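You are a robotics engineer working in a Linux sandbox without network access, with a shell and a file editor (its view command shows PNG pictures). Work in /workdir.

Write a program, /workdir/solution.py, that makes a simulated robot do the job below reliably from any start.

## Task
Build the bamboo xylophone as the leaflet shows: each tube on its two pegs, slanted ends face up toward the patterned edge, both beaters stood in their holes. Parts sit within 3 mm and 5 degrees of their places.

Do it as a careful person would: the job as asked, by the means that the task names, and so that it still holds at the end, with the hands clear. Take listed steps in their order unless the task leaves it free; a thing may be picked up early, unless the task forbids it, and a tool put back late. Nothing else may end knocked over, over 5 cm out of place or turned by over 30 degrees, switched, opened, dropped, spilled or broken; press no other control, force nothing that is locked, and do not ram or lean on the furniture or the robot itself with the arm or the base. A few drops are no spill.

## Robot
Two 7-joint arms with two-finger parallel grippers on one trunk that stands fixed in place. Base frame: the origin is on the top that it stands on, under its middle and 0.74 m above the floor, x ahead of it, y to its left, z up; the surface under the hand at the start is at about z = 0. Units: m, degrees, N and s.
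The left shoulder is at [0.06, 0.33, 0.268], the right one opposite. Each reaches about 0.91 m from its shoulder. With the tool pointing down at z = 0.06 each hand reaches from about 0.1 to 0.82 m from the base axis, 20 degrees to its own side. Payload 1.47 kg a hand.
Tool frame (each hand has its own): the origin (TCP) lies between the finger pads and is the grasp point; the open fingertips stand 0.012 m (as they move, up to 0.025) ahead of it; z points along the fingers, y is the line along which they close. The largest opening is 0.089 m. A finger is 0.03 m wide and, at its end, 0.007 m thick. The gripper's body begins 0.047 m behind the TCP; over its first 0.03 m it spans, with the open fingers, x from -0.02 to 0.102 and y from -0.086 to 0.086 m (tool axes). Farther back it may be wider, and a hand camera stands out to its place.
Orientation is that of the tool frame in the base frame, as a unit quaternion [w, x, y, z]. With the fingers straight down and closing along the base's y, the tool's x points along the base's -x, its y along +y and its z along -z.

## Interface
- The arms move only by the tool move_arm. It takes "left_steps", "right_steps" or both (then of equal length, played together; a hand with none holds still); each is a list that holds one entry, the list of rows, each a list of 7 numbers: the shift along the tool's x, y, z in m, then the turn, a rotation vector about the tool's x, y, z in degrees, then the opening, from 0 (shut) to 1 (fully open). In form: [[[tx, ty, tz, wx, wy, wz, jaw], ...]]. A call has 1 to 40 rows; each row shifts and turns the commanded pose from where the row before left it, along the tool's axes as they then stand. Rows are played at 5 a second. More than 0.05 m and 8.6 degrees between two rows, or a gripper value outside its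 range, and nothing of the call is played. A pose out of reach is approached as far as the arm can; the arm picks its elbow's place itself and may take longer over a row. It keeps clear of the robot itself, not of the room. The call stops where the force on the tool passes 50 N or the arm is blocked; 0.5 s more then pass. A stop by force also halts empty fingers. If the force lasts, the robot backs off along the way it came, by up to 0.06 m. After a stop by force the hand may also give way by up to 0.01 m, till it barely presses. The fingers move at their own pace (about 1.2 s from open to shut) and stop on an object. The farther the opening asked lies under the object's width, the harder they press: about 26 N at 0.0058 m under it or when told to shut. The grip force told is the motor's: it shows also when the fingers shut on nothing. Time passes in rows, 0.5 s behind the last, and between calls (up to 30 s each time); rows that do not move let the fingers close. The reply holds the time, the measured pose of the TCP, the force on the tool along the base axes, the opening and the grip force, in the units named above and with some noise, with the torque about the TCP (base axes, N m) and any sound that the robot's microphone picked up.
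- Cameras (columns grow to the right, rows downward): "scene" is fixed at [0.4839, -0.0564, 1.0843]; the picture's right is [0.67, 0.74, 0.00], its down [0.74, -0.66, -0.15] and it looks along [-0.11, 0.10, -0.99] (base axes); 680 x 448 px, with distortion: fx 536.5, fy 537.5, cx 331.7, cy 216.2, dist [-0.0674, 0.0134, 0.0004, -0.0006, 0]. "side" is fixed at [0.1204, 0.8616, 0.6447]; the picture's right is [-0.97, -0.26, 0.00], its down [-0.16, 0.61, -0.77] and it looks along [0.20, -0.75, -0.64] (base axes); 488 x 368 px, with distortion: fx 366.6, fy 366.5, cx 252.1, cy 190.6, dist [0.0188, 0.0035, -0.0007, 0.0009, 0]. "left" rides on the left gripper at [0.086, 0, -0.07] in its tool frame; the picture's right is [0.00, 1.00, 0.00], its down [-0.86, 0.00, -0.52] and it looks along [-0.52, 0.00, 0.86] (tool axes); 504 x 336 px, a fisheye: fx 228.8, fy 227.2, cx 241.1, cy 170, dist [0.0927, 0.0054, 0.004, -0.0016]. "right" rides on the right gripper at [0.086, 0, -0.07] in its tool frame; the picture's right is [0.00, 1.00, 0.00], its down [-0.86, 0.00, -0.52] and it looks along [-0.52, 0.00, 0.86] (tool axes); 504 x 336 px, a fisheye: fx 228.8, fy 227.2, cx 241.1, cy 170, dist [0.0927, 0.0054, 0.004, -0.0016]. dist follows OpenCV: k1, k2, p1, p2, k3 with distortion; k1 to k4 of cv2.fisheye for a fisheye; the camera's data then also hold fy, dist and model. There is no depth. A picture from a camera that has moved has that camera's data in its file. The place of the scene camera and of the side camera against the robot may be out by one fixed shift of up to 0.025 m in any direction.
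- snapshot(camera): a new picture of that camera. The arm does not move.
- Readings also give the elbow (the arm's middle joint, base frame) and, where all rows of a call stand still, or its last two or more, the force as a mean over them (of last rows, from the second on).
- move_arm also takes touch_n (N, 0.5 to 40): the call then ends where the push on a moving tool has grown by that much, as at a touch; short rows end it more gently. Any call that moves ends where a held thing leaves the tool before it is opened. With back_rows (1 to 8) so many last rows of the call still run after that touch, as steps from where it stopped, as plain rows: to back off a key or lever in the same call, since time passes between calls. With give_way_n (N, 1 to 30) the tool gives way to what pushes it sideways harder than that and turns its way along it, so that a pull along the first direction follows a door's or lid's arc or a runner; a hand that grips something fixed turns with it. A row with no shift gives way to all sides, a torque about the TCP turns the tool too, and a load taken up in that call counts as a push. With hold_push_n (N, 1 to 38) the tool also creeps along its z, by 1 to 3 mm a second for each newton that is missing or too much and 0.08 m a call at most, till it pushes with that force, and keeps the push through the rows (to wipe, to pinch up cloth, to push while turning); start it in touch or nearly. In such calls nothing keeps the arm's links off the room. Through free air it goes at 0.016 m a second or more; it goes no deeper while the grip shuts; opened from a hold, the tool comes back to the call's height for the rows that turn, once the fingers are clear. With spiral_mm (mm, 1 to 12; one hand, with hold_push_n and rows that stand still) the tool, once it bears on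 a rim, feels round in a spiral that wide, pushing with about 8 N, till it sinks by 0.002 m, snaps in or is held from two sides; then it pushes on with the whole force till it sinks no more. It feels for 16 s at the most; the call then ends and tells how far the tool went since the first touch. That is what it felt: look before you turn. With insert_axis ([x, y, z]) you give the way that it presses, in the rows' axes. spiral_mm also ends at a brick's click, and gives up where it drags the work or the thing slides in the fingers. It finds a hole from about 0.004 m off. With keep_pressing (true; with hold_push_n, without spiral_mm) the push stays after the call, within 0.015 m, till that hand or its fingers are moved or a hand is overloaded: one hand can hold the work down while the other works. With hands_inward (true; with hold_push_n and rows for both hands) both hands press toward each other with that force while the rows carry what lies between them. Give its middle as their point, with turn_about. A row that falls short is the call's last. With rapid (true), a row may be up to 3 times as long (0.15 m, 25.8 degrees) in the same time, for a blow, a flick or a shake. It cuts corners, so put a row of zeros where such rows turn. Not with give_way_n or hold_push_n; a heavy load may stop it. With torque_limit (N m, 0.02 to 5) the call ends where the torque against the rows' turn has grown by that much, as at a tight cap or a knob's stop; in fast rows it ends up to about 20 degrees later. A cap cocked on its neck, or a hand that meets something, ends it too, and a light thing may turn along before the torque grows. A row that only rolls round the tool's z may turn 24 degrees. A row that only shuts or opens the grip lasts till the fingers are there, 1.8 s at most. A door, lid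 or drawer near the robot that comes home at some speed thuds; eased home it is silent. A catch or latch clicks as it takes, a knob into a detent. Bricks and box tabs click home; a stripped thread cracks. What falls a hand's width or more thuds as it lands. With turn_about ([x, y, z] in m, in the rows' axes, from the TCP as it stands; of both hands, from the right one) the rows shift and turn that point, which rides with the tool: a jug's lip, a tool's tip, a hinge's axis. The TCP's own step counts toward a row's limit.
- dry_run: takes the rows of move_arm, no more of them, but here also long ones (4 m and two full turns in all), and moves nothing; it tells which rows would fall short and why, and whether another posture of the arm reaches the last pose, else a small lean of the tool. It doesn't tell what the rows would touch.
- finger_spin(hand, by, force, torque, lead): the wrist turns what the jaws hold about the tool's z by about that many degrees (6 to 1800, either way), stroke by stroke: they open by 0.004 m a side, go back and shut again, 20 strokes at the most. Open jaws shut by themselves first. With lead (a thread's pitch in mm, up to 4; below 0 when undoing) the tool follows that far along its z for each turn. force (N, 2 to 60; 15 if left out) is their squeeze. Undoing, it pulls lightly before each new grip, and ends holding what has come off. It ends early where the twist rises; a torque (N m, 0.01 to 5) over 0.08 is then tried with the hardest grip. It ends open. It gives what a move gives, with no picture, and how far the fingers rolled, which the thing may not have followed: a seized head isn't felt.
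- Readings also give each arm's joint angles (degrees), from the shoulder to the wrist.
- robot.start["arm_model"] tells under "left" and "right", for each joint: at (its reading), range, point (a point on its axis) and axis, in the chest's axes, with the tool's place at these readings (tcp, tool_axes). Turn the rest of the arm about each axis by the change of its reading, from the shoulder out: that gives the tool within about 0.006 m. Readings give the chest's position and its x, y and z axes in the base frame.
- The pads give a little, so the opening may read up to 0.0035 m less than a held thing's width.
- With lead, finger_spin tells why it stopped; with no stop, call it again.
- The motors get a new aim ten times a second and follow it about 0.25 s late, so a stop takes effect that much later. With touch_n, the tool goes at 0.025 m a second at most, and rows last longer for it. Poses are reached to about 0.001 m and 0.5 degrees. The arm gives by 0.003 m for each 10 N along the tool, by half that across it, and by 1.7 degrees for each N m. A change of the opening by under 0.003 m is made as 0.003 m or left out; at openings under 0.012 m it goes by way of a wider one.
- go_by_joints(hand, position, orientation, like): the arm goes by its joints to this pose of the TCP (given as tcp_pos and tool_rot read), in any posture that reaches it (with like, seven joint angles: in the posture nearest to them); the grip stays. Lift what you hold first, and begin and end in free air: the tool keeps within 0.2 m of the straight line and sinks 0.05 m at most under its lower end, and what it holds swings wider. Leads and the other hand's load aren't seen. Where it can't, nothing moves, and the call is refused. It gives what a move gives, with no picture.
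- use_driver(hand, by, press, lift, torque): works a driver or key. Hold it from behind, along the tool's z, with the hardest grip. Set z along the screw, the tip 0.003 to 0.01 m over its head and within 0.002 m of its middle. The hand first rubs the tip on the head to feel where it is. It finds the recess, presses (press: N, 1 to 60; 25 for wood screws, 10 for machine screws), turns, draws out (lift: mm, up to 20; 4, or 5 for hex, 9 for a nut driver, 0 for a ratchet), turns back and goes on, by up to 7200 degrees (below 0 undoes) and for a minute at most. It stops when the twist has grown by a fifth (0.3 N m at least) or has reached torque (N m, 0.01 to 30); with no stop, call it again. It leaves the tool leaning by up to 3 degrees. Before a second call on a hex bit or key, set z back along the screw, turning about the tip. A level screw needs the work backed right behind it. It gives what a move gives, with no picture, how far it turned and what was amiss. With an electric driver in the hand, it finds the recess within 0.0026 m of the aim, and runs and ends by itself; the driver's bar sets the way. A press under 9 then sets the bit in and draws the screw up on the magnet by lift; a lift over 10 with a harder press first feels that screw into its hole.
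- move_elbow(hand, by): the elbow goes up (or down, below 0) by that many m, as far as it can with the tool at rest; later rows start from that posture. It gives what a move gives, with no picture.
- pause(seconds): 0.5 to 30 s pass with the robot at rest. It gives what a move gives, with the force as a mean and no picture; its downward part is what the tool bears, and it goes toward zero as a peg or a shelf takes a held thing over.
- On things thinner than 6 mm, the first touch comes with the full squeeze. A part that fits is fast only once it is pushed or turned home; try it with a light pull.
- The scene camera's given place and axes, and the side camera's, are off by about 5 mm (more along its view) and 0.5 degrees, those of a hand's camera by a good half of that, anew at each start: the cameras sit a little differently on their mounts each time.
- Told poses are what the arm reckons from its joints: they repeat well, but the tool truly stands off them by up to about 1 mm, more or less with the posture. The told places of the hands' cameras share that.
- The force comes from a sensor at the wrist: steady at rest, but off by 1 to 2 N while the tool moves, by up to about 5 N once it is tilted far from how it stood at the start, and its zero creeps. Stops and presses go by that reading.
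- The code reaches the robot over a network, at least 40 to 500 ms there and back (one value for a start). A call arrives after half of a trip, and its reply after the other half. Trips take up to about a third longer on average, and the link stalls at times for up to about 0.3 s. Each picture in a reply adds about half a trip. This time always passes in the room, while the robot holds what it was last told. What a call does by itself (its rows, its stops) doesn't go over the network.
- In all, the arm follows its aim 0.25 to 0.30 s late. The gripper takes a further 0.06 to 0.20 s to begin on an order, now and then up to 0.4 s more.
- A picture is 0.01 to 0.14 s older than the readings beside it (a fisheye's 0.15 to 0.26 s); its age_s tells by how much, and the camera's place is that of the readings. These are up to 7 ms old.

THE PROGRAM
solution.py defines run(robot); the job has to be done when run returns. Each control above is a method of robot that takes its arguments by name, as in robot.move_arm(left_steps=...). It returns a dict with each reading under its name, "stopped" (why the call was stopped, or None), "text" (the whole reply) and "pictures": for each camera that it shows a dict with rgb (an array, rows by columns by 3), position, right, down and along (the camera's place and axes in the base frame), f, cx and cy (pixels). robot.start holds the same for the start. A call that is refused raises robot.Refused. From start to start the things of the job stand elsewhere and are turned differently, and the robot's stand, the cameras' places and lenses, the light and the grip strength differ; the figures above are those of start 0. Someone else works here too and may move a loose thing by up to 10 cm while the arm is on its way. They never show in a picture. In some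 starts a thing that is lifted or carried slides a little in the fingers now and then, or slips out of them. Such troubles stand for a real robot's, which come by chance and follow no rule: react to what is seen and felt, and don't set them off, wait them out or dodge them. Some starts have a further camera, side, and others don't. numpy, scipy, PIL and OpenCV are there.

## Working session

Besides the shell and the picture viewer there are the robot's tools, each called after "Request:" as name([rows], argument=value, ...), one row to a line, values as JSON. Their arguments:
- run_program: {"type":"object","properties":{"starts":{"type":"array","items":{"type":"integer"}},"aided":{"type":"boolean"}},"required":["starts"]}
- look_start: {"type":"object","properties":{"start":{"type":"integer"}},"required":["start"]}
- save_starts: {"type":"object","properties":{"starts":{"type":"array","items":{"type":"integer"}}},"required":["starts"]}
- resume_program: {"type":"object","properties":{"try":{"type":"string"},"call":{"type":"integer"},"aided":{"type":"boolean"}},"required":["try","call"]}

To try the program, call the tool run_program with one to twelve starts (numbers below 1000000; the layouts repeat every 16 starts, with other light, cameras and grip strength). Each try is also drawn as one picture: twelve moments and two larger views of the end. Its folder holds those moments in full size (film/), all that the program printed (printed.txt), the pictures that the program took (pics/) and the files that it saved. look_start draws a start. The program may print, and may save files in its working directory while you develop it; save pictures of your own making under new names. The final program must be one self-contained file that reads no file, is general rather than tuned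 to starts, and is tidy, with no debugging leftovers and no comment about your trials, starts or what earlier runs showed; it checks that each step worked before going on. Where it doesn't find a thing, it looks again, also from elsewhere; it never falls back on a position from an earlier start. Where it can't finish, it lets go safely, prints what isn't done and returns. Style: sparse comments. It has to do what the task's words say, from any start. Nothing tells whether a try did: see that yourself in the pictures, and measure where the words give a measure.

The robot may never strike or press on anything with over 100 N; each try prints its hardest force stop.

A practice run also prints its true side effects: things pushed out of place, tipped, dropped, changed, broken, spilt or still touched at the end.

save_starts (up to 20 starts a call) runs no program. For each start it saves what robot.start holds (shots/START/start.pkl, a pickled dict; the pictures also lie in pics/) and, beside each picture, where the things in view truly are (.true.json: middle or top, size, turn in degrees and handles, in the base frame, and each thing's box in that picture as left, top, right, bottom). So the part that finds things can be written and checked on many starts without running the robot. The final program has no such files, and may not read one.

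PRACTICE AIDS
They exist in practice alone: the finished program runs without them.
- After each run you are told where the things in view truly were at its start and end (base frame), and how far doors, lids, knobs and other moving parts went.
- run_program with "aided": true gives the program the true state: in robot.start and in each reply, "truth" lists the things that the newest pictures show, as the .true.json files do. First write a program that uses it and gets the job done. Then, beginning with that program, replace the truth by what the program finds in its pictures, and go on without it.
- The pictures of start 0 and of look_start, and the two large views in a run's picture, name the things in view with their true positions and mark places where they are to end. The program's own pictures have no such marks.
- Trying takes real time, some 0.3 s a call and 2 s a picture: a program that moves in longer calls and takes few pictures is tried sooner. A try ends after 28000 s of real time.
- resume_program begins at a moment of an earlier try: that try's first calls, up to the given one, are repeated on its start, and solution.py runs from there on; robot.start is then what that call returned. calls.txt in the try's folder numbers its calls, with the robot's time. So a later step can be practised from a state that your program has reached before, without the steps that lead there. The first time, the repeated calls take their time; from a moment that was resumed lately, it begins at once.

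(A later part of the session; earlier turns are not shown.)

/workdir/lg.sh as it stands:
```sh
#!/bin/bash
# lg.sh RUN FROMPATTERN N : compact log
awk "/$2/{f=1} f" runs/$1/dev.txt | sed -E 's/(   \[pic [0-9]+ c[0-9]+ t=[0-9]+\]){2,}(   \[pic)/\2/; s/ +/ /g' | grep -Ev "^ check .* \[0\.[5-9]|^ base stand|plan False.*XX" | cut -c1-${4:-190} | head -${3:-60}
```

```bash
cd /workdir && sed -n 380,733p p4_job.py; cat p5_dev.py sab.py
```

```text
                            part.put(seat, self.board)
                    return

    def stands_in_hole(self, beater, pose, views):
        """A stick hardly shows on bamboo or under its head, so a head over a hole is taken to stand in it."""
        for base, holes in ((self.board, BEATER_HOLES), (self.stand, STAND_BEATERS)):
            for place in shift(np.c_[holes, [0, 0]]):
                if norm(centres(beater.shape, pose - base.pose @ place)) < 0.018:
                    beater.put(place, base)
                    if self.check_part(beater, views):
                        return True
        beater.put(None)
        return False

    def calibrate(self, arm, views):
        """Learns from the board how the camera sits on its mount."""
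        visits = self.look_closely(arm, self.board.last_seen - 0.008 * Z)
        mount, pose, found = calibrate(self.board.shape, self.board.pose, arm.mount, [[v] for v in views] + list(zip(*visits)))
        print('   mount', arm.name, show(inv(arm.mount) @ mount), show(pose), found)  #D
        if found < 0.6 or not all(visits):
            raise Setback(f'the {arm.name} camera could not be calibrated')
        arm.mount = mount
        self.board.put(flat(pose))
        for view in sum(visits, views):
            view.remount(mount)
        return sum(visits, [])

    def get_to_know(self):
        views = self.survey()
        every = sum(views.values(), [])
        leaflet = Part('leaflet', leaflet_shape())
        self.fixed = np.vstack([KEEP_OUT] + [leaflet.balls(pose) for pose in find_leaflets(leaflet.shape, every)])
        for part, (x, y) in zip(self.trestles + self.beaters, STAND_TRESTLES + STAND_BEATERS):
            part.place, part.base = shift([x, y, 0]), self.stand
        for base in (self.stand, self.board):
            if not self.find_base(base, every, strictness=0.5):
                raise Setback(f'the {base.name} was not found')
        for arm in self.arms[::-1]:
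            every += self.calibrate(arm, views[arm])
        if not self.find_base(self.stand, every):
            raise Setback('the stand was not found')
        self.calibrated = True
        for tube in self.tubes:
            self.find_tube(tube, every)
        for tube in self.tubes:
            if tube.pose is None:
                self.locate(tube, every)

    def take_stock(self):
        """Finds again whatever is not where it is thought to be."""
        views = sum(self.survey().values(), [])
        if not self.find_base(self.board, views):
            raise Setback('the board was not found')
        self.find_base(self.stand, views)
        covered = self.trestles if any(tube.base is self.board for tube in self.tubes) else []
        lost = [p for p in self.parts if p not in covered and (p.pose is None or not self.check_part(p, views))]
        for part in lost:
            part.put(None)
        for part in lost:
            self.locate(part, views)

    # ---- planning

    def free_seats(self, part):
        twins = [p.pose for p in self.parts if p is not part and p.seats is part.seats and p.pose is not None]
        return [seat for seat in part.seats if all(gap(self.board.pose @ seat, twin)[0] > 0.02 for twin in twins)]

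    def free_spots(self, part):
        """Roomy places on the table from which a part can be taken straight to its seat."""
        room, seat, options = self.room(part), self.board.pose @ self.free_seats(part)[0], []
        lying, above = part.laid_flat(), downward(0.05 * Z, 0)
        arms = [arm for arm in self.arms if len(arm.postures(seat @ above))] or self.arms
        for x, y, yaw in grid(np.arange(0.14, 0.5, 0.03), np.arange(-0.6, 0.61, 0.03), np.arange(0, 360, 45)):
            spot = shift([x, y, 0]) @ turn(Z * yaw)
            reach = {arm: norm((spot[:3, 3] - arm.shoulder)[:2]) for arm in self.arms}
            if any(0.24 < reach[arm] < 0.62 for arm in arms) and min(reach.values()) > 0.2:
                space = min(room.gaps(part.balls(spot @ lying)).min(), room.clearance(spot @ above, 0.03), 0.04)
                if space > 0.014 and gap(spot, part.stance())[0] > 0.03:
                    options.append((gap(spot, part.pose)[0] + gap(spot, seat)[0] / 2 - 12 * space, spot))
        spots = []
        for _, spot in sorted(options, key=lambda option: option[0]):
            if len(spots) < 24 and all(np.greater(gap(spot, other), (0.05, 80)).any() for other in spots):
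                spots.append(spot)
        return [spot @ lying for spot in spots]

    def picks(self, part, grasps):
        """The grasps that an arm can reach, each with its cost, the arm and the joint angles, the best first."""
        room, picks = self.room(part), []
        for grasp in grasps:
            tool = part.stance() @ grasp.pose
            space = [room.clearance(backed_off(tool, distance), grasp.opening) for distance in (0.003, 0.05)]
            for arm in self.arms if min(space) > 0.001 else []:
                failures = sum(p is part and a is arm and np.allclose(g.pose, grasp.pose) for p, a, g in self.failed)
                for joints in arm.postures(tool)[:1]:
                    cramped = max(0.02 - space[1], 0) * 150 + arm.crowding(tool)
                    picks.append((grasp.awkward + cramped + arm.strain(joints) + 0.3 * arm.parked + 2 * failures, arm, grasp, joints))
        return sorted(picks, key=lambda pick: pick[0])

    def hidden(self, beater, pose, camera):
        """Whether something stands between a camera and the hole that a beater is to go into."""
        rods = self.rods(beater)
        hole, eye = apply(pose, BOARD_TOP * Z), camera[:3, 3] + beater.depth * Z
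        return (segment_gap(hole, eye, rods[:, :3], rods[:, 3:6]) < rods[:, 6] + 0.008).any()

    def plans(self, part, places, base):
        """Yields an arm, a grasp, the way down to it with its first posture, and a place that can be reached with it."""
        room, options, tried = self.room(part), [], []
        picks = self.picks(part, [grasp for grasp in part.grasps() if grasp.seats or base is None])
        for arm in self.arms:
            for cost, _, grasp, first in [pick for pick in picks if pick[1] is arm][:24]:
                hold = inv(part.pose) @ part.stance() @ grasp.pose
                for k, place in enumerate(places):
                    target = on(base, place) @ hold
                    for last in arm.postures(target)[:1] if room.clearance(target, grasp.release) > -0.001 else []:
                        extra = k / 20 if base is None else 3 * (part in self.beaters and self.hidden(part, base.pose @ place, target @ arm.mount))
                        options.append((cost + arm.strain(last) + abs(last[6] - first[6]) / 200 + extra, arm, grasp, hold, place))
        print('   options', len(picks), len(options))  #D
        for cost, arm, grasp, hold, place in sorted(options, key=lambda option: option[0]):
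            tool, target = part.pose @ hold, on(base, place) @ hold
            lifted, over = backed_off(tool, 0.035), shift((part.depth + 0.015) * Z) @ target
            if tried.count((arm, grasp)) < 3:
                tried.append((arm, grasp))
                for way, top, joints in islice(self.ways_to(arm, backed_off(tool, 0.075), grasp.opening), 1):
                    joints = arm.follow(joints, [tool, lifted], room)
                    route = joints is not None and next(find_routes(arm, joints, room, lifted, over, grasp.width, part.balls(inv(hold))), None)
                    if route and arm.follow(route[1], [target], room) is not None:
                        print('   plan', base is not None, arm.name, show(grasp.pose), round(cost, 2), top, route[1], 'height %.2f' % max(p[2, 3] for p in route[0]))  #D
                        yield arm, grasp, way, top, place
                        tried += [(arm, like) for _, _, like, _ in picks if norm(apply(like.pose - grasp.pose, -0.15 * Z)) < 0.015] * 3

    # ---- handling

    def approach(self, part, arm, grasp, way, top):
        """Goes down to just above a grasp, measuring the part on the way; tells whether the arm could."""
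        self.take_turn(arm)
        arm.grip(grasp.opening)
        if not arm.jump(way[0], top) or not arm.can_follow(way + [part.stance() @ grasp.pose]):
            return False
        arm.go(way)
        planned = part.pose
        for height in (0.03, 0.015):
            if not self.check_part(part, [arm.look()], part in self.tubes):
                part.lose('is not where it was')
            if gap(planned, part.pose)[1] > 18:
                raise Surprise
            arm.go([backed_off(part.stance() @ grasp.pose, height)], step=0.01, touch_n=5)
        return True

    def pick(self, part, arm, grasp):
        arm.go([part.stance() @ grasp.pose], step=0.005, touch_n=4)
        print('   at pick', show(inv(part.stance() @ grasp.pose) @ arm.pose), arm.force)  #D
        self.hold = Hold(part, arm, grasp)
        arm.grip(0)
        print('   gripped', arm.opening, arm.force, show(inv(part.stance() @ grasp.pose) @ arm.pose))  #D
        if not -0.004 < arm.opening - grasp.width < 0.002:
            self.let_go(grasp.opening)
            part.lose('was missed')
        part.put(part.pose)
        arm.go([backed_off(arm.aim, 0.018)], step=0.004)
        arm.go([backed_off(arm.aim, 0.017)])
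        self.check_hold()

    def check_hold(self):
        """Measures how the part sits in the fingers, where it may have slid, and returns the picture."""
        hold, part, arm = self.hold, self.hold.part, self.hold.arm
        view = arm.look()
        part.put(arm.pose @ hold.pose)
        if arm.opening < 0.005:
            self.hold = None
            part.lose('slipped out')
        pivot, spreads, slides = part.play_in_hand(hold.pivot, view)
        pose, found = track(part.showing(), [part.pose] + [nudged(part.pose, pivot, slide) for slide in slides], [view], spreads,
                            self.rods(part, *self.trestles), pivot)
        print('   held', show(inv(part.pose @ pivot) @ pose @ pivot), found, arm.opening)  #D
        hold.take(pose if part.shows_in_hand(found) else part.pose)
        return view

    def carry(self, place, base):
        hold, part, arm = self.hold, self.hold.part, self.hold.arm
        target = hold.tool_at(on(base, place))
        over = shift((part.depth + 0.015) * Z) @ target
        if part in self.trestles and base is self.board:
            over = shift(-0.015 * np.sign(place[1, 3]) * base.pose[:3, 1]) @ over
        for poses, _ in find_routes(arm, arm.joints, self.room(part), arm.aim, over, hold.grasp.width, part.balls(hold.pose)):
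            if arm.can_follow(poses[len(poses) % 2::2][-38:] + [target]):
                return arm.go(poses)
        raise Setback(f'there is no way to carry the {part.name}')

    def let_go(self, opening):
        arm, self.hold = self.hold.arm, None
        arm.grip(opening)
        arm.go([backed_off(arm.aim, 0.05)], step=0.01)

    def lay_down(self, place):
        hold = self.hold
        self.check_hold()
        target = hold.tool_at(place)
        hold.arm.move([shift(-0.004 * Z) @ target], step=0.003, touch_n=3)
        print('   laid', show(inv(target) @ hold.arm.pose), hold.arm.force)  #D
        hold.part.put(hold.arm.pose @ hold.pose)
        self.let_go(hold.grasp.opening)

    def sight(self, seat, base):
        """Measures the held part and its seat in one picture, and returns the seat's pose."""
        part, views = self.hold.part, [self.check_hold()]
        if not (part not in self.tubes and self.check_base(base, views, whole=False) or self.check_base(base, views)):
            raise Setback(f'the {base.name} is not where it was')
        print('   align', show(inv(base.pose @ seat) @ part.pose))  #D
        return base.pose @ seat

    def insert(self, seat, base):
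        """Lowers the held part into a seat; if it meets a rim, it is lifted and tried a little to the side."""
        hold, part, arm = self.hold, self.hold.part, self.hold.arm
        hover = shift((part.depth + 0.004) * Z)
        for x, y in PROBES:
            arm.go([shift(0.002 * Z) @ hover @ hold.tool_at(self.sight(seat, base))], step=0.01, touch_n=5)
            goal = self.sight(seat, base)
            target = hold.tool_at(goal)
            target = shift(x * np.cross(target[:3, 1], Z) + y * target[:3, 1]) @ target
            arm.go([hover @ target], step=0.005)
            stopped = arm.move([shift(-0.007 * Z) @ target], step=0.0015, touch_n=3)
            print('   down', x, y, (arm.pose - target)[:3, 3] * 1000, arm.force, stopped and stopped[:80])  #D
            if stopped and part in self.beaters:
                part.put(arm.pose @ hold.pose)
                part.feel(apply(arm.pose, arm.mount[:3, 3]))
                hold.take(part.pose)
            self.check_hold()
            print('   is at', show(inv(goal) @ part.pose))  #D
            if (apply(inv(goal) @ part.pose, part.shape.feet) - part.shape.feet)[:, 2].max() < 0.006:
                if part in self.beaters:
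                    self.rest_in_corner(goal, base)
                part.put(seat, base)
                return self.let_go(hold.grasp.release)
            arm.go([shift(part.depth / 2 * Z) @ arm.aim, shift(0.011 * Z) @ hover @ target], step=0.005)
        raise Setback(f'the {part.name} does not go into its seat')

    def rest_in_corner(self, goal, base):
        """Let go upright, a beater would topple in its wide, square hole; so it is first eased into a corner."""
        hold, arm = self.hold, self.hold.arm
        corner, foot = base.pose[:3, :3] @ (-1, -1, 0), apply(goal, BEATER_FOOT * Z)
        head = centres(hold.part.shape, goal) + 0.0011 * corner
        swing = np.degrees(np.cross(Z, head - 0.0033 * corner - centres(hold.part.shape, hold.part.pose)) / (BEATER_HEAD - BEATER_FOOT))
        lifted = shift(0.002 * Z) @ arm.aim
        arm.go([lifted, shift(foot + 0.0033 * corner) @ turn(swing) @ shift(-foot) @ lifted], step=0.001)
        offset = (head - centres(hold.part.shape, arm.pose @ hold.pose)) * (1, 1, 0)
        print('   corner', swing, offset * 1000, arm.force)  #D
        arm.go([shift(offset - 0.0035 * Z) @ arm.aim], step=0.001)
        print('   corner', (head - centres(hold.part.shape, arm.pose @ hold.pose)) * 1000, arm.force, corner)  #D

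    def deliver(self, place, base):
        part, arm = self.hold.part, self.hold.arm
        self.carry(place, base)
        self.lay_down(place) if base is None else self.insert(place, base)
        self.confirm(part, arm)

    def confirm(self, part, arm, twisted=False):
        views = [arm.look()]
        if part.base is not None:
            self.check_base(part.base, views, whole=False)
        if not self.check_part(part, views, twisted):
            part.lose('did not stay where it was put')

    def put_back(self):
        """Returns a part that is still held to where it came from or, failing that, sets it down where it is."""
        try:
            if self.hold:
< truncated lines 267-270 >
...back)
        if self.hold:
            arm = self.hold.arm
            arm.move([shift(-arm.aim[2, 3] * Z) @ arm.aim], step=0.004, touch_n=3)
            self.hold.part.put(arm.pose @ self.hold.pose)
            self.let_go(self.hold.grasp.opening)

    def transfer(self, part, places, base):
        for arm, grasp, way, top, place in islice(self.plans(part, places, base), 12):
            if self.approach(part, arm, grasp, way, top):
                self.failed.append((part, arm, grasp))
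                self.pick(part, arm, grasp)
                self.deliver(place, base)
                self.failed.pop()
                return True
        return False

    def roll(self, tube):
        """Rolls a tube by one stroke toward where its cut faces up. The fingers lean ahead, or it would only slide."""
        room, stance = self.room(tube), tube.stance()
        for angle in sorted(360 * np.arange(-1, 2) - tube.roll(), key=abs):
            way_over = np.linspace(0, -TUBE_RADIUS * np.radians(angle), 6)[1:, None] * stance[:3, 1]
            if not 10 < abs(angle) < 370 or min(room.gaps(tube.balls(pose)).min() for pose in shift(way_over) @ tube.pose) < 0.002:
                continue
            angle /= np.ceil(abs(angle) / 100)
            travel, leaning = -TUBE_RADIUS * np.radians(angle), turn(X * 18 * np.sign(angle))
            stroke = shift(travel * (stance + stance @ leaning)[:3, 1])
            presses = [Grasp(leaning @ shift([x, -travel / 2, 0]), yaw, 0, -TUBE_RADIUS, 0.03, abs(x) * 50, 0)
                       for yaw in (90, -90) for x in (0, 0.02, -0.02)]
            for _, arm, press, _ in self.picks(tube, presses):
                start = stance @ press.pose
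                way, top, joints = next(self.ways_to(arm, backed_off(start, 0.075), press.opening), [None] * 3)
                clear = way and room.clearance(stroke @ start, press.opening) > 0.003
                if clear and arm.follow(joints, [start, stroke @ start], room) is not None and self.approach(tube, arm, press, way, top):
                    print('   rolling', tube.roll(), angle)  #D
                    arm.move([backed_off(tube.stance() @ press.pose, -0.003)], step=0.002, touch_n=2)
                    print('   touch', show(inv(tube.stance() @ press.pose) @ arm.pose), arm.force)  #D
                    arm.move([arm.aim] * 3 + [stroke @ arm.aim], step=0.002, hold_push_n=3)
                    print('   stroke', show(inv(tube.stance() @ press.pose) @ arm.pose), arm.force)  #D
                    arm.go([backed_off(arm.aim, 0.05)], step=0.01)
                    tube.put(shift(travel * stance[:3, 1]) @ tube.pose @ turn(X * angle))
                    self.confirm(tube, arm, twisted=True)
                    return True
        return False

    def seat(self, part):
        """Takes a part to its seat; if need be it is first rolled over or laid in a better place."""
        for _ in range(12):
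            print('==', part.name, self.arms[0].reply['t'], self.arms[1].reply['t'])  #D
            if part.pose is None:
                raise Setback(f'the {part.name} was not found')
            level = part in self.tubes and abs(part.pose[2, 0]) < 0.03 and part.pose[2, 3] < 0.03
            lying = part in self.tubes or tilt(part.pose) > 30
            with suppress(Surprise):
                if not (self.transfer(part, self.free_seats(part), self.board)
                        or level and abs(part.roll()) > 10 and self.roll(part)
                        or lying and self.transfer(part, self.free_spots(part), None)):
                    break
            if part.base is self.board:
                return
        part.lose('cannot be taken to its seat from where it lies')

    def build(self):
        for _ in range(24):
            try:
                self.put_back()
                self.take_stock() if self.calibrated else self.get_to_know()
                if not self.to_do():
                    break
                for part in self.to_do():
                    self.seat(part)
            except (Setback, self.refusal) as setback:
                print(f'{setback}; looking again')


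def run(robot):
    job = Job(robot)
    job.build()
    try:
        job.put_back()
        job.take_turn(None)
    except (Setback, robot.Refused) as setback:
        print(setback)
    missing = ', '.join(part.name for part in job.to_do())
    print(f'Not in place: {missing}.' if missing else 'The xylophone is built.')


import pickle, traceback, time, base64
np.set_printoptions(precision=2, suppress=True, linewidth=170)
LOG, MOVES, JOB, STATES, TRUTH = [], [], [], {}, []
RESUME = globals().get('RESUME')
def show(pose):
    return np.r_[pose[:3, 3] * 1000, Rotation.from_matrix(pose[:3, :3]).as_euler('ZYX', degrees=True)]
def everything(j):
    return [j.board, j.stand] + j.parts
def pose_of(t):
    return None if t.base is not None and t.base.place is None else t.pose
def record(arm, picture):
    p = dict(picture); p.update(name=arm.name, pose={arm.name: (arm.pose[:3, 3], arm.pose[:3, :3])}, width={arm.name: arm.opening}, mount=arm.mount)
    j = JOB[0]
    p['parts'] = {t.name: pose_of(t) for t in everything(j)}; p['holding'] = j.hold and j.hold.pose; p['aim'] = arm.aim; p['truth'] = list(TRUTH)
    p['bases'] = {t.name: t.base and t.base.name for t in everything(j)}
    print('   [pic %d c%d t=%.0f]' % (len(LOG), arm.robot.count, arm.reply['t']), end='')
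    LOG.append(p)
def state(j):
    h = j.hold
    return dict(parts={t.name: (t.place, t.base and t.base.name) for t in everything(j)}, seen={t.name: t.last_seen for t in everything(j)},
                hold=h and dict(part=h.part.name, arm=h.arm.name, grasp=dict(vars(h.grasp)), origin=(h.origin[0], h.origin[1] and h.origin[1].name), pivot=h.pivot, pose=h.pose),
                arms=[(a.mount, a.aim, a.jaw, a.parked) for a in j.arms], surveys=j.surveys)
class Counting:
    def __init__(self, robot):
        self.robot, self.count, self.start, self.Refused = robot, RESUME['call'] if RESUME else 0, robot.start, robot.Refused
    def __getattr__(self, name):
        def call(**kw):
            if JOB and hasattr(JOB[0], 'hold'): STATES[self.count] = state(JOB[0])
            self.count += 1
            reply = getattr(self.robot, name)(**kw)
            if name == 'snapshot' and reply.get('truth'):
                j = JOB[0]; truth = reply['truth']; truth = truth['things'] if isinstance(truth, dict) else truth
                TRUTH[:] = truth
            return reply
        return call
_run, _init = run, Job.__init__
def _new(self, robot):
    JOB.append(self)
    if RESUME:
        robot.start = dict(robot.pause(seconds=0.5)); robot.start['pictures'] = {n: dict(position=[0, 0, 0], right=[1, 0, 0], along=[0, 0, 1]) for n in ('left', 'right')}
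    _init(self, robot)
    if RESUME:
        names = {t.name: t for t in everything(self)}
        for n, (place, base) in sorted(RESUME['parts'].items(), key=lambda i: i[1][1] is not None): names[n].put(place, names.get(base))
        for n, p in RESUME.get('seen', {}).items(): names[n].last_seen = p
        for a, (a.mount, aim, a.jaw, a.parked) in zip(self.arms, RESUME['arms']): a.aim = aim if gap(aim, a.pose)[0] < 0.002 else a.pose
        self.fixed, self.calibrated, self.surveys = RESUME['fixed'], True, RESUME.get('surveys', 1)
        h = RESUME.get('hold')
        if h:
            self.hold = H = Hold.__new__(Hold); H.grasp = Grasp.__new__(Grasp); vars(H.grasp).update(h['grasp'])
            H.part, H.arm, H.pivot, H.pose = names[h['part']], self.arms[h['arm'] == 'left'], h['pivot'], h['pose']
            H.origin = h['origin'][0], names.get(h['origin'][1])
        self.names = names
        if 'TEST' in globals(): TEST(self)
Job.__init__ = _new
def run(robot):
    import io, contextlib
    out = io.StringIO(); t0 = time.process_time(); robot = Counting(robot)
    with contextlib.redirect_stdout(out):
        try:
            _run(robot)
        except SystemExit:
            pass
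        except Exception:
            traceback.print_exc(file=out)
    STATES[robot.count] = state(JOB[0]); STATES['fixed'] = JOB[0].fixed
    open('dev.txt', 'w').write(out.getvalue())
    pickle.dump(LOG, open('log.pkl', 'wb')); pickle.dump(MOVES, open('moves.pkl', 'wb')); pickle.dump(STATES, open('states.pkl', 'wb'))
    lines = [l[:150] for l in out.getvalue().splitlines() if not l.startswith((' ', '=='))]
    print('\n'.join(lines[-8:])); print('cpu', round(time.process_time() - t0), 'pics', len(LOG))

DROPS, CARRY = {}, []
_carry = Job.carry
def _carry2(self, place, base):
    name = self.hold.part.name
    if name in DROPS: CARRY.append(DROPS.pop(name))
    return _carry(self, place, base)
Job.carry = _carry2
_play = Arm.play
def _play2(self, rows, **options):
    if not CARRY: return _play(self, rows, **options)
    frac = CARRY.pop(); k = min(int(frac * len(rows)), len(rows) - 1)
    rows = rows[:k] + [r[:6] + [0.4] for r in rows[k:k + 2]]
    _play(self, rows); _play(self, [[0] * 6 + [0.4]] * 2); _play(self, [[0] * 7])
    print('DROP %s at %.2f z %.3f' % (JOB[0].hold.part.name, frac, self.pose[2, 3]))
    return 'the held thing left the tool'
Arm.play = _play2
_run2 = run
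def run(robot):
    rng = np.random.default_rng(int(np.asarray(robot.start['pictures']['left']['rgb'], np.int64).sum()) + SEED)
    for names, p in ((['trestle 1', 'trestle 2'], P[0]), ([n + ' tube' for n in NAMES[:4]], P[1]), ([n + ' tube' for n in NAMES[4:8]], P[1]), (['beater 1', 'beater 2'], P[2])):
        if rng.random() < p: DROPS[rng.choice(names)] = rng.uniform(0, 1)
    print(DROPS)
    _run2(robot)
_seat = Job.seat
def _seat2(self, part):
    if P[1] < 0 and part in self.tubes:
        if P[2] > 0: return
        raise SystemExit
    return _seat(self, part)
Job.seat = _seat2
_todo = Job.to_do
Job.to_do = lambda self: [p for p in _todo(self) if not (P[1] < 0 and p in self.tubes)]
```

```bash
cd /workdir && sed -n 640,655p p4_job.py; cat sm.py rs.py t10.py; ./lg.sh 031_start10 "DROP beater" 70 200
```

```text
            part.lose('did not stay where it was put')

    def put_back(self):
        """Returns a part that is still held to where it came from or, failing that, sets it down where it is."""
        try:
            if self.hold:
                self.check_hold()
                self.deliver(*self.hold.origin)
        except Setback as setback:
            print(setback)
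        if self.hold:
            arm = self.hold.arm
            arm.move([shift(-arm.aim[2, 3] * Z) @ arm.aim], step=0.004, touch_n=3)
            self.hold.part.put(arm.pose @ self.hold.pose)
            self.let_go(self.hold.grasp.opening)

# sm.py RUNPREFIX : one line per part
import sys,glob,re
for pre in sys.argv[1:]:
  for d in sorted(glob.glob(f'runs/{pre}*/dev.txt')):
    out=[d.split('/')[1]]
    for l in open(d):
        l=re.sub(r'\s*\[pic [^\]]*\]','',l.rstrip()); s=l.strip()
        if l.startswith('=='): out.append('| '+l.split()[1][:3]+(l.split()[2] if l.split()[2] in '12' else ''))
        elif s.startswith('plan'):
            n=re.findall(r'-?[\d.]+',s); out.append(s.split()[2][0]+('*' if 'False' in s else '')+(f'p{float(n[4]):.0f}' if abs(float(n[4]))>1 else ''))
        elif s.startswith('down'): out.append('%.0f'%float(re.findall(r'-?[\d.]+',s)[4]))
        elif s.startswith('dry run'): out.append('x')
        elif s.startswith('refused'): out.append('R')
        elif s and not l.startswith(' ') and not re.match(r'^(leaflet|board|stand|refit|held|groups|mount)',s) and 'Traceback' not in s: out.append('<'+s[-70:]+'>')
    print(' '.join(out))
# rs.py RUN CALL [test.py]: dev solution.py that resumes with the job's state at that call
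import sys,pickle,base64,os,numpy as np
run,call=sys.argv[1],int(sys.argv[2]); d=f'runs/{run}'
if os.path.exists(d+'/states.pkl'):
    S=pickle.load(open(d+'/states.pkl','rb')); st=dict(S[call],fixed=S['fixed'],call=call)
else:
    st=pickle.load(open(d+'/made.pkl','rb')); st['call']=call
src=''.join(open(f).read() for f in ('p1_geom.py','p2_vision.py','p3_motion.py','p4_job.py'))
src+="\n\nimport pickle, base64\nRESUME = pickle.loads(base64.b64decode('%s'))\n"%base64.b64encode(pickle.dumps(st)).decode()
if len(sys.argv)>3: src+=open(sys.argv[3]).read()
open('solution.py','w').write(src+open('p5_dev.py').read())
def TEST(job):
    job.seat(job.to_do()[0])
    raise SystemExit
DROP beater 1 at 0.15 z 0.160
 off [106.05 215.35 -5.31 19.8 1.82 0.78] the held thing left the tool
the right arm stopped: the held thing left the tool; looking again
 [pic 130 c518 t=774]the beater 1 slipped out
 [pic 138 c546 t=816] base board [0.41 0.14 0.02 0.14 0.01 0. ] [0.81 0.48 0.85]
 candidate beater 1 0.96 [ 368.83 -396.36 9.26 94.4 82.08 8.09]
 [pic 142 c563 t=846] located beater 1 0.99 [ 369.09 -399.66 1.57 43.12 72.41 -41.73] tilt 77 [0.93 0.77 0.89]
== beater 1 846.3 825.0
 options 0 0
 options 4 90
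the beater 1 cannot be taken to its seat from where it lies; looking again
 [pic 148 c584 t=880] base board [-0.2 0.07 0.19 -0.17 -0.01 0. ] [0.82 0.52 0.85]
 candidate beater 1 1.07 [ 368.58 -400.01 6.83 140.07 75.19 53.31]
 [pic 152 c601 t=909] located beater 1 1.13 [ 369.34 -398.44 2.09 176.53 -1.34 76.8 ] tilt 77 [0.95 0.7 0.67]
== beater 1 908.8 888.1
 options 0 0
 options 4 90
the beater 1 cannot be taken to its seat from where it lies; looking again
 [pic 160 c628 t=952] base board [-0.13 -0.42 0.04 0.13 0.01 -0.01] [0.79 0.59 0.75]
 candidate beater 1 1.06 [ 368.79 -400.79 11.95 175.29 8.16 84.78]
 [pic 164 c645 t=981] located beater 1 1.13 [ 369.2 -398.65 1.76 -3.78 0.29 -76.89] tilt 77 [0.95 0.75 0.78]
== beater 1 981.4 960.7
 options 0 0
 options 4 90
the beater 1 cannot be taken to its seat from where it lies; looking again
 [pic 172 c672 t=1025] base board [ 0.33 0.21 -0.22 -0.03 -0.02 -0. ] [0.82 0.53 0.86]
 candidate beater 1 0.96 [ 369.23 -394.9 11.29 -112.49 -80.47 18.73]
 [pic 176 c689 t=1054] located beater 1 0.94 [ 332.73 -328.35 123.35 158.77 15.55 152.34] tilt 149 [0.2 0.68 0.04]
 candidate beater 1 0.71 [ 137.42 -755.28 122.43 -0.55 -88.3 171.51]
 [pic 180 c707 t=1079] located beater 1 0.42 [ 402.72 -712.43 136.2 156.18 24.33 -91.73] tilt 92 [0.04 0.05 0. ]
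 candidate beater 1 0.65 [ 366.46 -338.75 -18.77 92.32 14.74 10.28]
 [pic 184 c725 t=1107] located beater 1 1.15 [ 369.27 -399.59 2.69 -3.37 2.02 -76.9 ] tilt 77 [0.96 0.65 0.88]
== beater 1 1106.7 1032.7
the beater 1 was not found; looking again
 [pic 190 c746 t=1140] base board [-0.08 -0.23 0.23 0.02 -0.01 -0.01] [0.81 0.54 0.84]
 candidate beater 1 1.07 [ 369.28 -403.58 6.91 -1.73 7.8 -79.5 ]
 [pic 194 c763 t=1168] located beater 1 1.14 [ 369.36 -398.64 2.79 -5.39 -7.43 -77.18] tilt 77 [0.96 0.7 0.69]
== beater 1 1168.5 1147.9
 options 0 0
 options 4 90
the beater 1 cannot be taken to its seat from where it lies; looking again
 [pic 202 c790 t=1212] base board [-0.21 0.16 -0.06 -0.07 0.02 0.02] [0.8 0.55 0.77]
 candidate beater 1 1.08 [ 368.36 -399.11 2.48 58.55 74.86 -26.28]
 [pic 206 c807 t=1243] located beater 1 1.14 [ 368.99 -399.09 2.14 -84.96 -76.91 -8.65] tilt 77 [0.96 0.69 0.78]
== beater 1 1242.6 1221.3
 options 0 0
 options 4 90
the beater 1 cannot be taken to its seat from where it lies; looking again
 [pic 214 c834 t=1284] base board [ 0.53 -0.18 0.01 0.07 -0.01 -0.01] [0.81 0.49 0.84]
 candidate beater 1 0.96 [ 369.4 -397.47 6.04 -2.69 -0.39 -81.65]
 [pic 218 c851 t=1314] located beater 1 1.12 [ 369.23 -398.96 1.58 105.31 76.19 18.65] tilt 77 [0.95 0.71 0.81]
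== beater 1 1313.9 1293.2
 options 0 0
 options 4 90
the beater 1 cannot be taken to its seat from where it lies; looking again
 [pic 224 c872 t=1348] base board [-0.51 -0.49 -0.38 -0. 0. -0. ] [0.84 0.56 0.86]
 candidate beater 1 1.06 [ 370.45 -402.66 11.48 155.87 75.17 68.11]
 [pic 228 c889 t=1376] located beater 1 1.14 [ 369.38 -398.93 2.03 -4.62 -3.73 -77.29] tilt 77 [0.96 0.7 0.85]
== beater 1 1376.2 1355.7
 options 0 0
 options 4 90
the beater 1 cannot be taken to its seat from where it lies; looking again
 [pic 236 c916 t=1418] base board [0.2 0.67 0.41 0.02 0.01 0.01] [0.79 0.55 0.78]
 candidate beater 1 1.05 [ 368.45 -399.39 9.91 42.46 80.35 -42.66]
 [pic 240 c933 t=1448] located beater 1 1.13 [ 369.26 -398.89 1.57 -5.31 -6.36 -76.97] tilt 77 [0.95 0.65 0.73]
 candidate beater 1 0.92 [ 371.86 -398.33 31.07 -136.27 88.04 135.26]
 [pic 244 c951 t=1477] located beater 1 1.13 [ 369.29 -399.08 2. -135.06 -72.89 39.97] tilt 77 [0.95 0.69 0.88]
== beater 1 1476.7 1427.5
 options 0 0
 options 4 90
```

```bash
cd /workdir && cat pv.py; python3 pv.py 031_start10 1.6 2 141 142; cat dv.py | head -70
```

```text
# pv.py run scale cols pic[:names[:from]] ...
from dv import *
import sys
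L=runlog(sys.argv[1]); s=float(sys.argv[2]); ims=[]
for a in sys.argv[4:]:
    a=a.split(':'); k=int(a[0]); v=lv(L,k); P=L[min(int(a[2]) if len(a)>2 else k+1,len(L)-1)]['parts']
    names=[n for n in P if len(a)>1 and any(x and x in n for x in a[1].split(','))]
    im=draw(v,[(SH[n],P[n]) for n in names if P[n] is not None],s=s,crop=False); cv2.putText(im,str(k),(5,20),0,0.7,(0,255,255),2); ims.append(im)
sheet(ims,'o',cols=int(sys.argv[3]))
import pickle, numpy as np, cv2
exec(open('p1_geom.py').read()); exec(open('p2_vision.py').read())
from geo import save, sheet, gam
np.set_printoptions(precision=2,suppress=True,linewidth=170)
def mkview(p,mount=np.eye(4)):
    h=p['name']; T=shift(p['pose'][h][0]); T[:3,:3]=p['pose'][h][1]
    if norm(mount[:3,3])<0.05: mount=inv(T)@frame(p['position'],p['right'],np.array(p['along']))@mount
    return View(p,T,p['width'][h],mount)
def show(pose): return np.r_[pose[:3,3]*1000,Rotation.from_matrix(pose[:3,:3]).as_euler('ZYX',degrees=True)]
def draw(v,items,s=3,others=NO_RODS,crop=True,mask=False):
    im=gam(np.clip(v.rgb*130,0,255).astype(np.uint8))
    if mask: im=(im*(0.6+0.4*v.mask[...,None])).astype(np.uint8)
    im=cv2.resize(im,None,fx=s,fy=s,interpolation=cv2.INTER_CUBIC); U=[]
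    for sh,pose in items:
        P,N,C,G=v.outline(sh,pose,others)
        if not len(P): continue
        off,px=v.edges(P,N,C,2)
        u,w=v.project(P); u=(u+.5)*s-.5; w=(w+.5)*s-.5; U.append(np.c_[u,w])
        for a,b,o in zip(u,w,off):
            cv2.circle(im,(int(round(a)),int(round(b))),1,(255,0,0) if np.isnan(o) else (0,255,0) if abs(o)<0.9 else (0,0,255),-1)
    if crop and U:
        U=np.vstack(U); a=np.maximum(U.min(0)-25,0).astype(int); b=(U.max(0)+25).astype(int); im=im[a[1]:b[1],a[0]:b[0]]
    return np.ascontiguousarray(im)
SH={'board':board_shape(),'stand':stand_shape()}
for k in range(2): SH[f'trestle {k+1}']=trestle_shape(); SH[f'beater {k+1}']=beater_shape()
for k in range(8): SH[f'{NAMES[k]} tube']=tube_shape(k)
def runlog(r):
    import glob
    return pickle.load(open(sorted(glob.glob(f'runs/{r}*/log.pkl'),key=len)[0],'rb'))
def lv(L,k): return mkview(L[k],L[k]['mount'])
```

View /workdir/v/o.png

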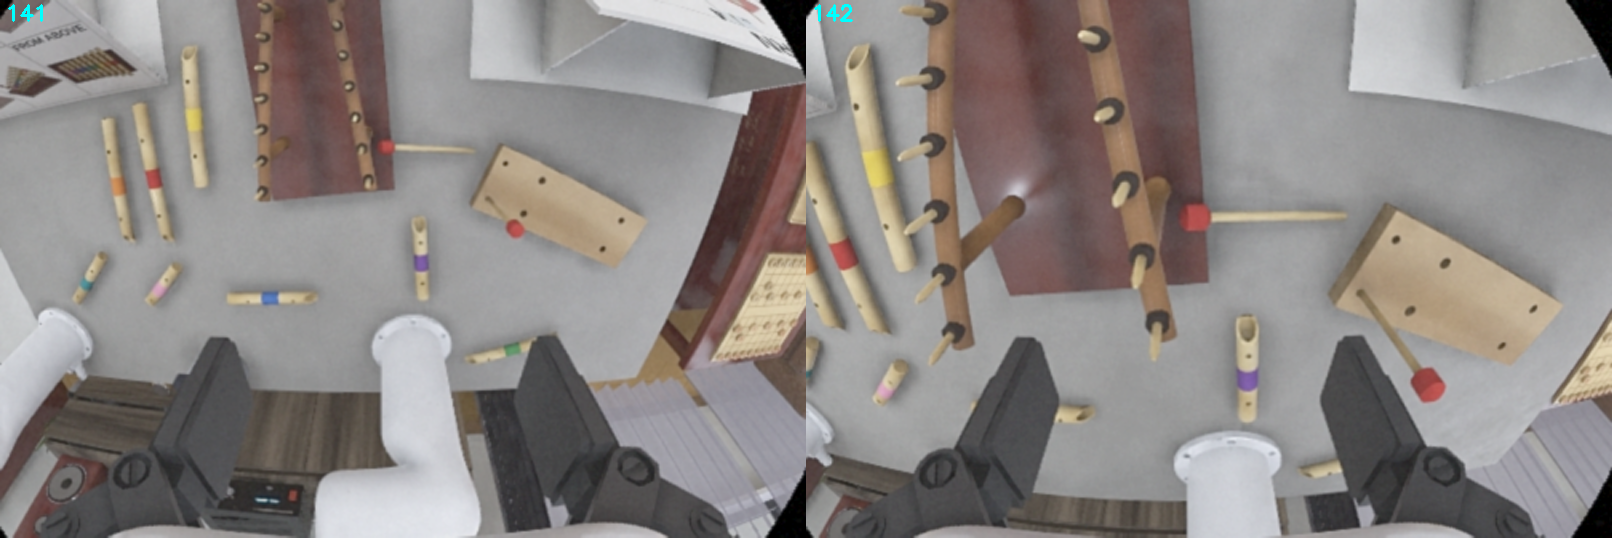

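```bash
cd /workdir && mkdir -p bak/c9 && cp p?_*.py bak/c9/ && cat ed.py pt.py; grep -n "free_seats\|\.seats" p4_job.py; for s in 7 8 9 10; do echo $s; grep -n "cannot be taken" runs/031_start$s/dev.txt | head -2; grep -m1 -B4 "cannot be taken" runs/031_start$s/dev.txt | cut -c1-250; done
```

```text
def sub(f,a,b):
    f={'1':'p1_geom.py','2':'p2_vision.py','3':'p3_motion.py','4':'p4_job.py','5':'p5_dev.py'}.get(str(f),f)
    s=open(f).read(); assert s.count(a)==1,(f,a,s.count(a)); open(f,'w').write(s.replace(a,b))
def block(f,start,end,new):
    f={'1':'p1_geom.py','2':'p2_vision.py','3':'p3_motion.py','4':'p4_job.py','5':'p5_dev.py'}.get(str(f),f)
    s=open(f).read(); assert s.count(start)==1,(start,s.count(start)); a=s.index(start); b=s.index(end,a+1) if end else len(s)
    open(f,'w').write(s[:a]+new+s[b:])
# offline planning test with true poses
import sys,pickle,time,io,contextlib,json,glob
exec(open('solution.py').read())
from truth import things
class R: pass
def setup(s,rng=None):
    r=R(); r.start=pickle.load(open(f'shots/{s}/start.pkl','rb')); j=Job(r)
    T=things(s); P=lambda t,z=0,d=0: shift([*t['centre'][:2],z])@turn(Z*(t['yaw']+d))
    lf=[P(t) for t in T if 'leaflet' in t['name']]
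    if len(lf)<2 and s in LEFT: lf.append(shift([0.553,LEFT[s],0])@turn(Z*-90))
    j.fixed=np.vstack([ROBOT_BALLS]+[Part('l',leaflet_shape()).balls(p) for p in lf])
    j.board.put(P([t for t in T if t['name']=='xylophone board'][0]))
    for p,t in zip(j.trestles,[t for t in T if t['name']=='trestle']): p.put(P(t))
    for p,t in zip(j.beaters,[t for t in T if t['name']=='beater']): p.put(P(t))
    q=j.trestles[0].pose.copy(); q[:3,3]=(j.trestles[0].pose+j.trestles[1].pose)[:3,3]/2; j.stand.put(q@shift(-0.0135*X))
    for p in j.trestles+j.beaters: p.put(p.pose,j.stand)
    for p in j.tubes:
        t=[t for t in T if t['name'].startswith(p.name.split()[0])]
        if t: p.put(P(t[0],0.009,-90))
    return j
LEFT={0:0.36,1:0.38,3:0.4,8:0.42,9:0.38,11:0.42,14:0.55,4:-0.55,10:-0.55}
LEFT={k:v for k,v in LEFT.items() if v>0}
if __name__=='__main__':
  for s in map(int,sys.argv[1:]):
    j=setup(s); line=f'{s}: '
    for p in j.parts:
        if p.pose is None: line+=' ?'; continue
        t0=time.time(); txt=''
        for _ in range(3):
            pl=None
            for seating in (True,False) if p in j.tubes else (True,):
                o=io.StringIO()
                with contextlib.redirect_stdout(o): pl=next(j.plans(p,seating),None)
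                if pl: break
            if not pl: txt+='FAIL'; p.put(j.seats(p)[0],j.board); break
            h=float(o.getvalue().split('height')[1])
            txt+=pl[0].name[0]+('' if seating else '*')+(f'({pl[1].awkward:.0f})' if pl[1].awkward else '')+(f'^{h}' if h>0.25 else '')
            for a in j.arms: a.parked=a is not pl[0]
            p.put(pl[4],j.board if seating else None)
            if seating: break
        dt=time.time()-t0
        line+=' '+p.name[:3]+':'+txt+(f'[{dt:.0f}s]' if dt>3 else '')
    print(line,flush=True)
42:        self.awkward, self.seats = awkward + (0.012 - slack) * 300, seats
50:        self.name, self.shape, self.seats = name, shape, seats
377:                    for seat in self.free_seats(part):
443:    def free_seats(self, part):
444:        twins = [p.pose for p in self.parts if p is not part and p.seats is part.seats and p.pose is not None]
445:        return [seat for seat in part.seats if all(gap(self.board.pose @ seat, twin)[0] > 0.02 for twin in twins)]
449:        room, seat, options = self.room(part), self.board.pose @ self.free_seats(part)[0], []
487:        picks = self.picks(part, [grasp for grasp in part.grasps() if grasp.seats or base is None])
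703:                if not (self.transfer(part, self.free_seats(part), self.board)
7
297:the beater 2 cannot be taken to its seat from where it lies; looking again
316:the beater 2 cannot be taken to its seat from where it lies; looking again
   located beater 2 1.03 [ 400.6  -100.66    4.69 -173.14  -77.41  -64.73] tilt 85 [0.88 0.81 0.9 ]
== beater 2 782.0 810.8
   options 0 0
   options 0 0
the beater 2 cannot be taken to its seat from where it lies; looking again
8
223:the trestle 2 cannot be taken to its seat from where it lies; looking again
386:the trestle 2 cannot be taken to its seat from where it lies; looking again
   [pic 94 c466 t=731]   held [ 0.06 -0.18  0.56  0.06  1.    0.33] [0.81 0.66 0.91] 0.0128
   [pic 95 c470 t=736]   held [-0.01  0.01  0.11 -0.01  0.04  0.09] [0.81 0.66 0.91] 0.0128
   laid [ 0.89  0.09 -0.02 -0.01  0.33  0.16] [-0.4  0.5  0.7]
   [pic 96 c475 t=744]   check trestle 2 [ 0.12  0.04  0.15 -0.07  0.13  0.18] [0.89 0.61 0.76] [-0.03 -0.01 -0.14]
the trestle 2 cannot be taken to its seat from where it lies; looking again
9
60:the trestle 1 cannot be taken to its seat from where it lies; looking again
79:the trestle 1 cannot be taken to its seat from where it lies; looking again
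   [pic 30 c134 t=260]   [pic 31 c137 t=265]   [pic 32 c143 t=275]   [pic 33 c146 t=279]   located trestle 1 0.73 [ 365.42 -156.62   18.79  -34.14  -15.07   66.92] tilt 68 [0.77 0.57 0.93]
== trestle 1 279.4 216.4
   options 0 0
   options 0 0
the trestle 1 cannot be taken to its seat from where it lies; looking again
10
347:the beater 1 cannot be taken to its seat from where it lies; looking again
366:the beater 1 cannot be taken to its seat from where it lies; looking again
   [pic 139 c551 t=830]   [pic 140 c554 t=834]   [pic 141 c560 t=842]   [pic 142 c563 t=846]   located beater 1 0.99 [ 369.09 -399.66    1.57   43.12   72.41  -41.73] tilt 77 [0.93 0.77 0.89]
== beater 1 846.3 825.0
   options 0 0
   options 4 90
the beater 1 cannot be taken to its seat from where it lies; looking again
```

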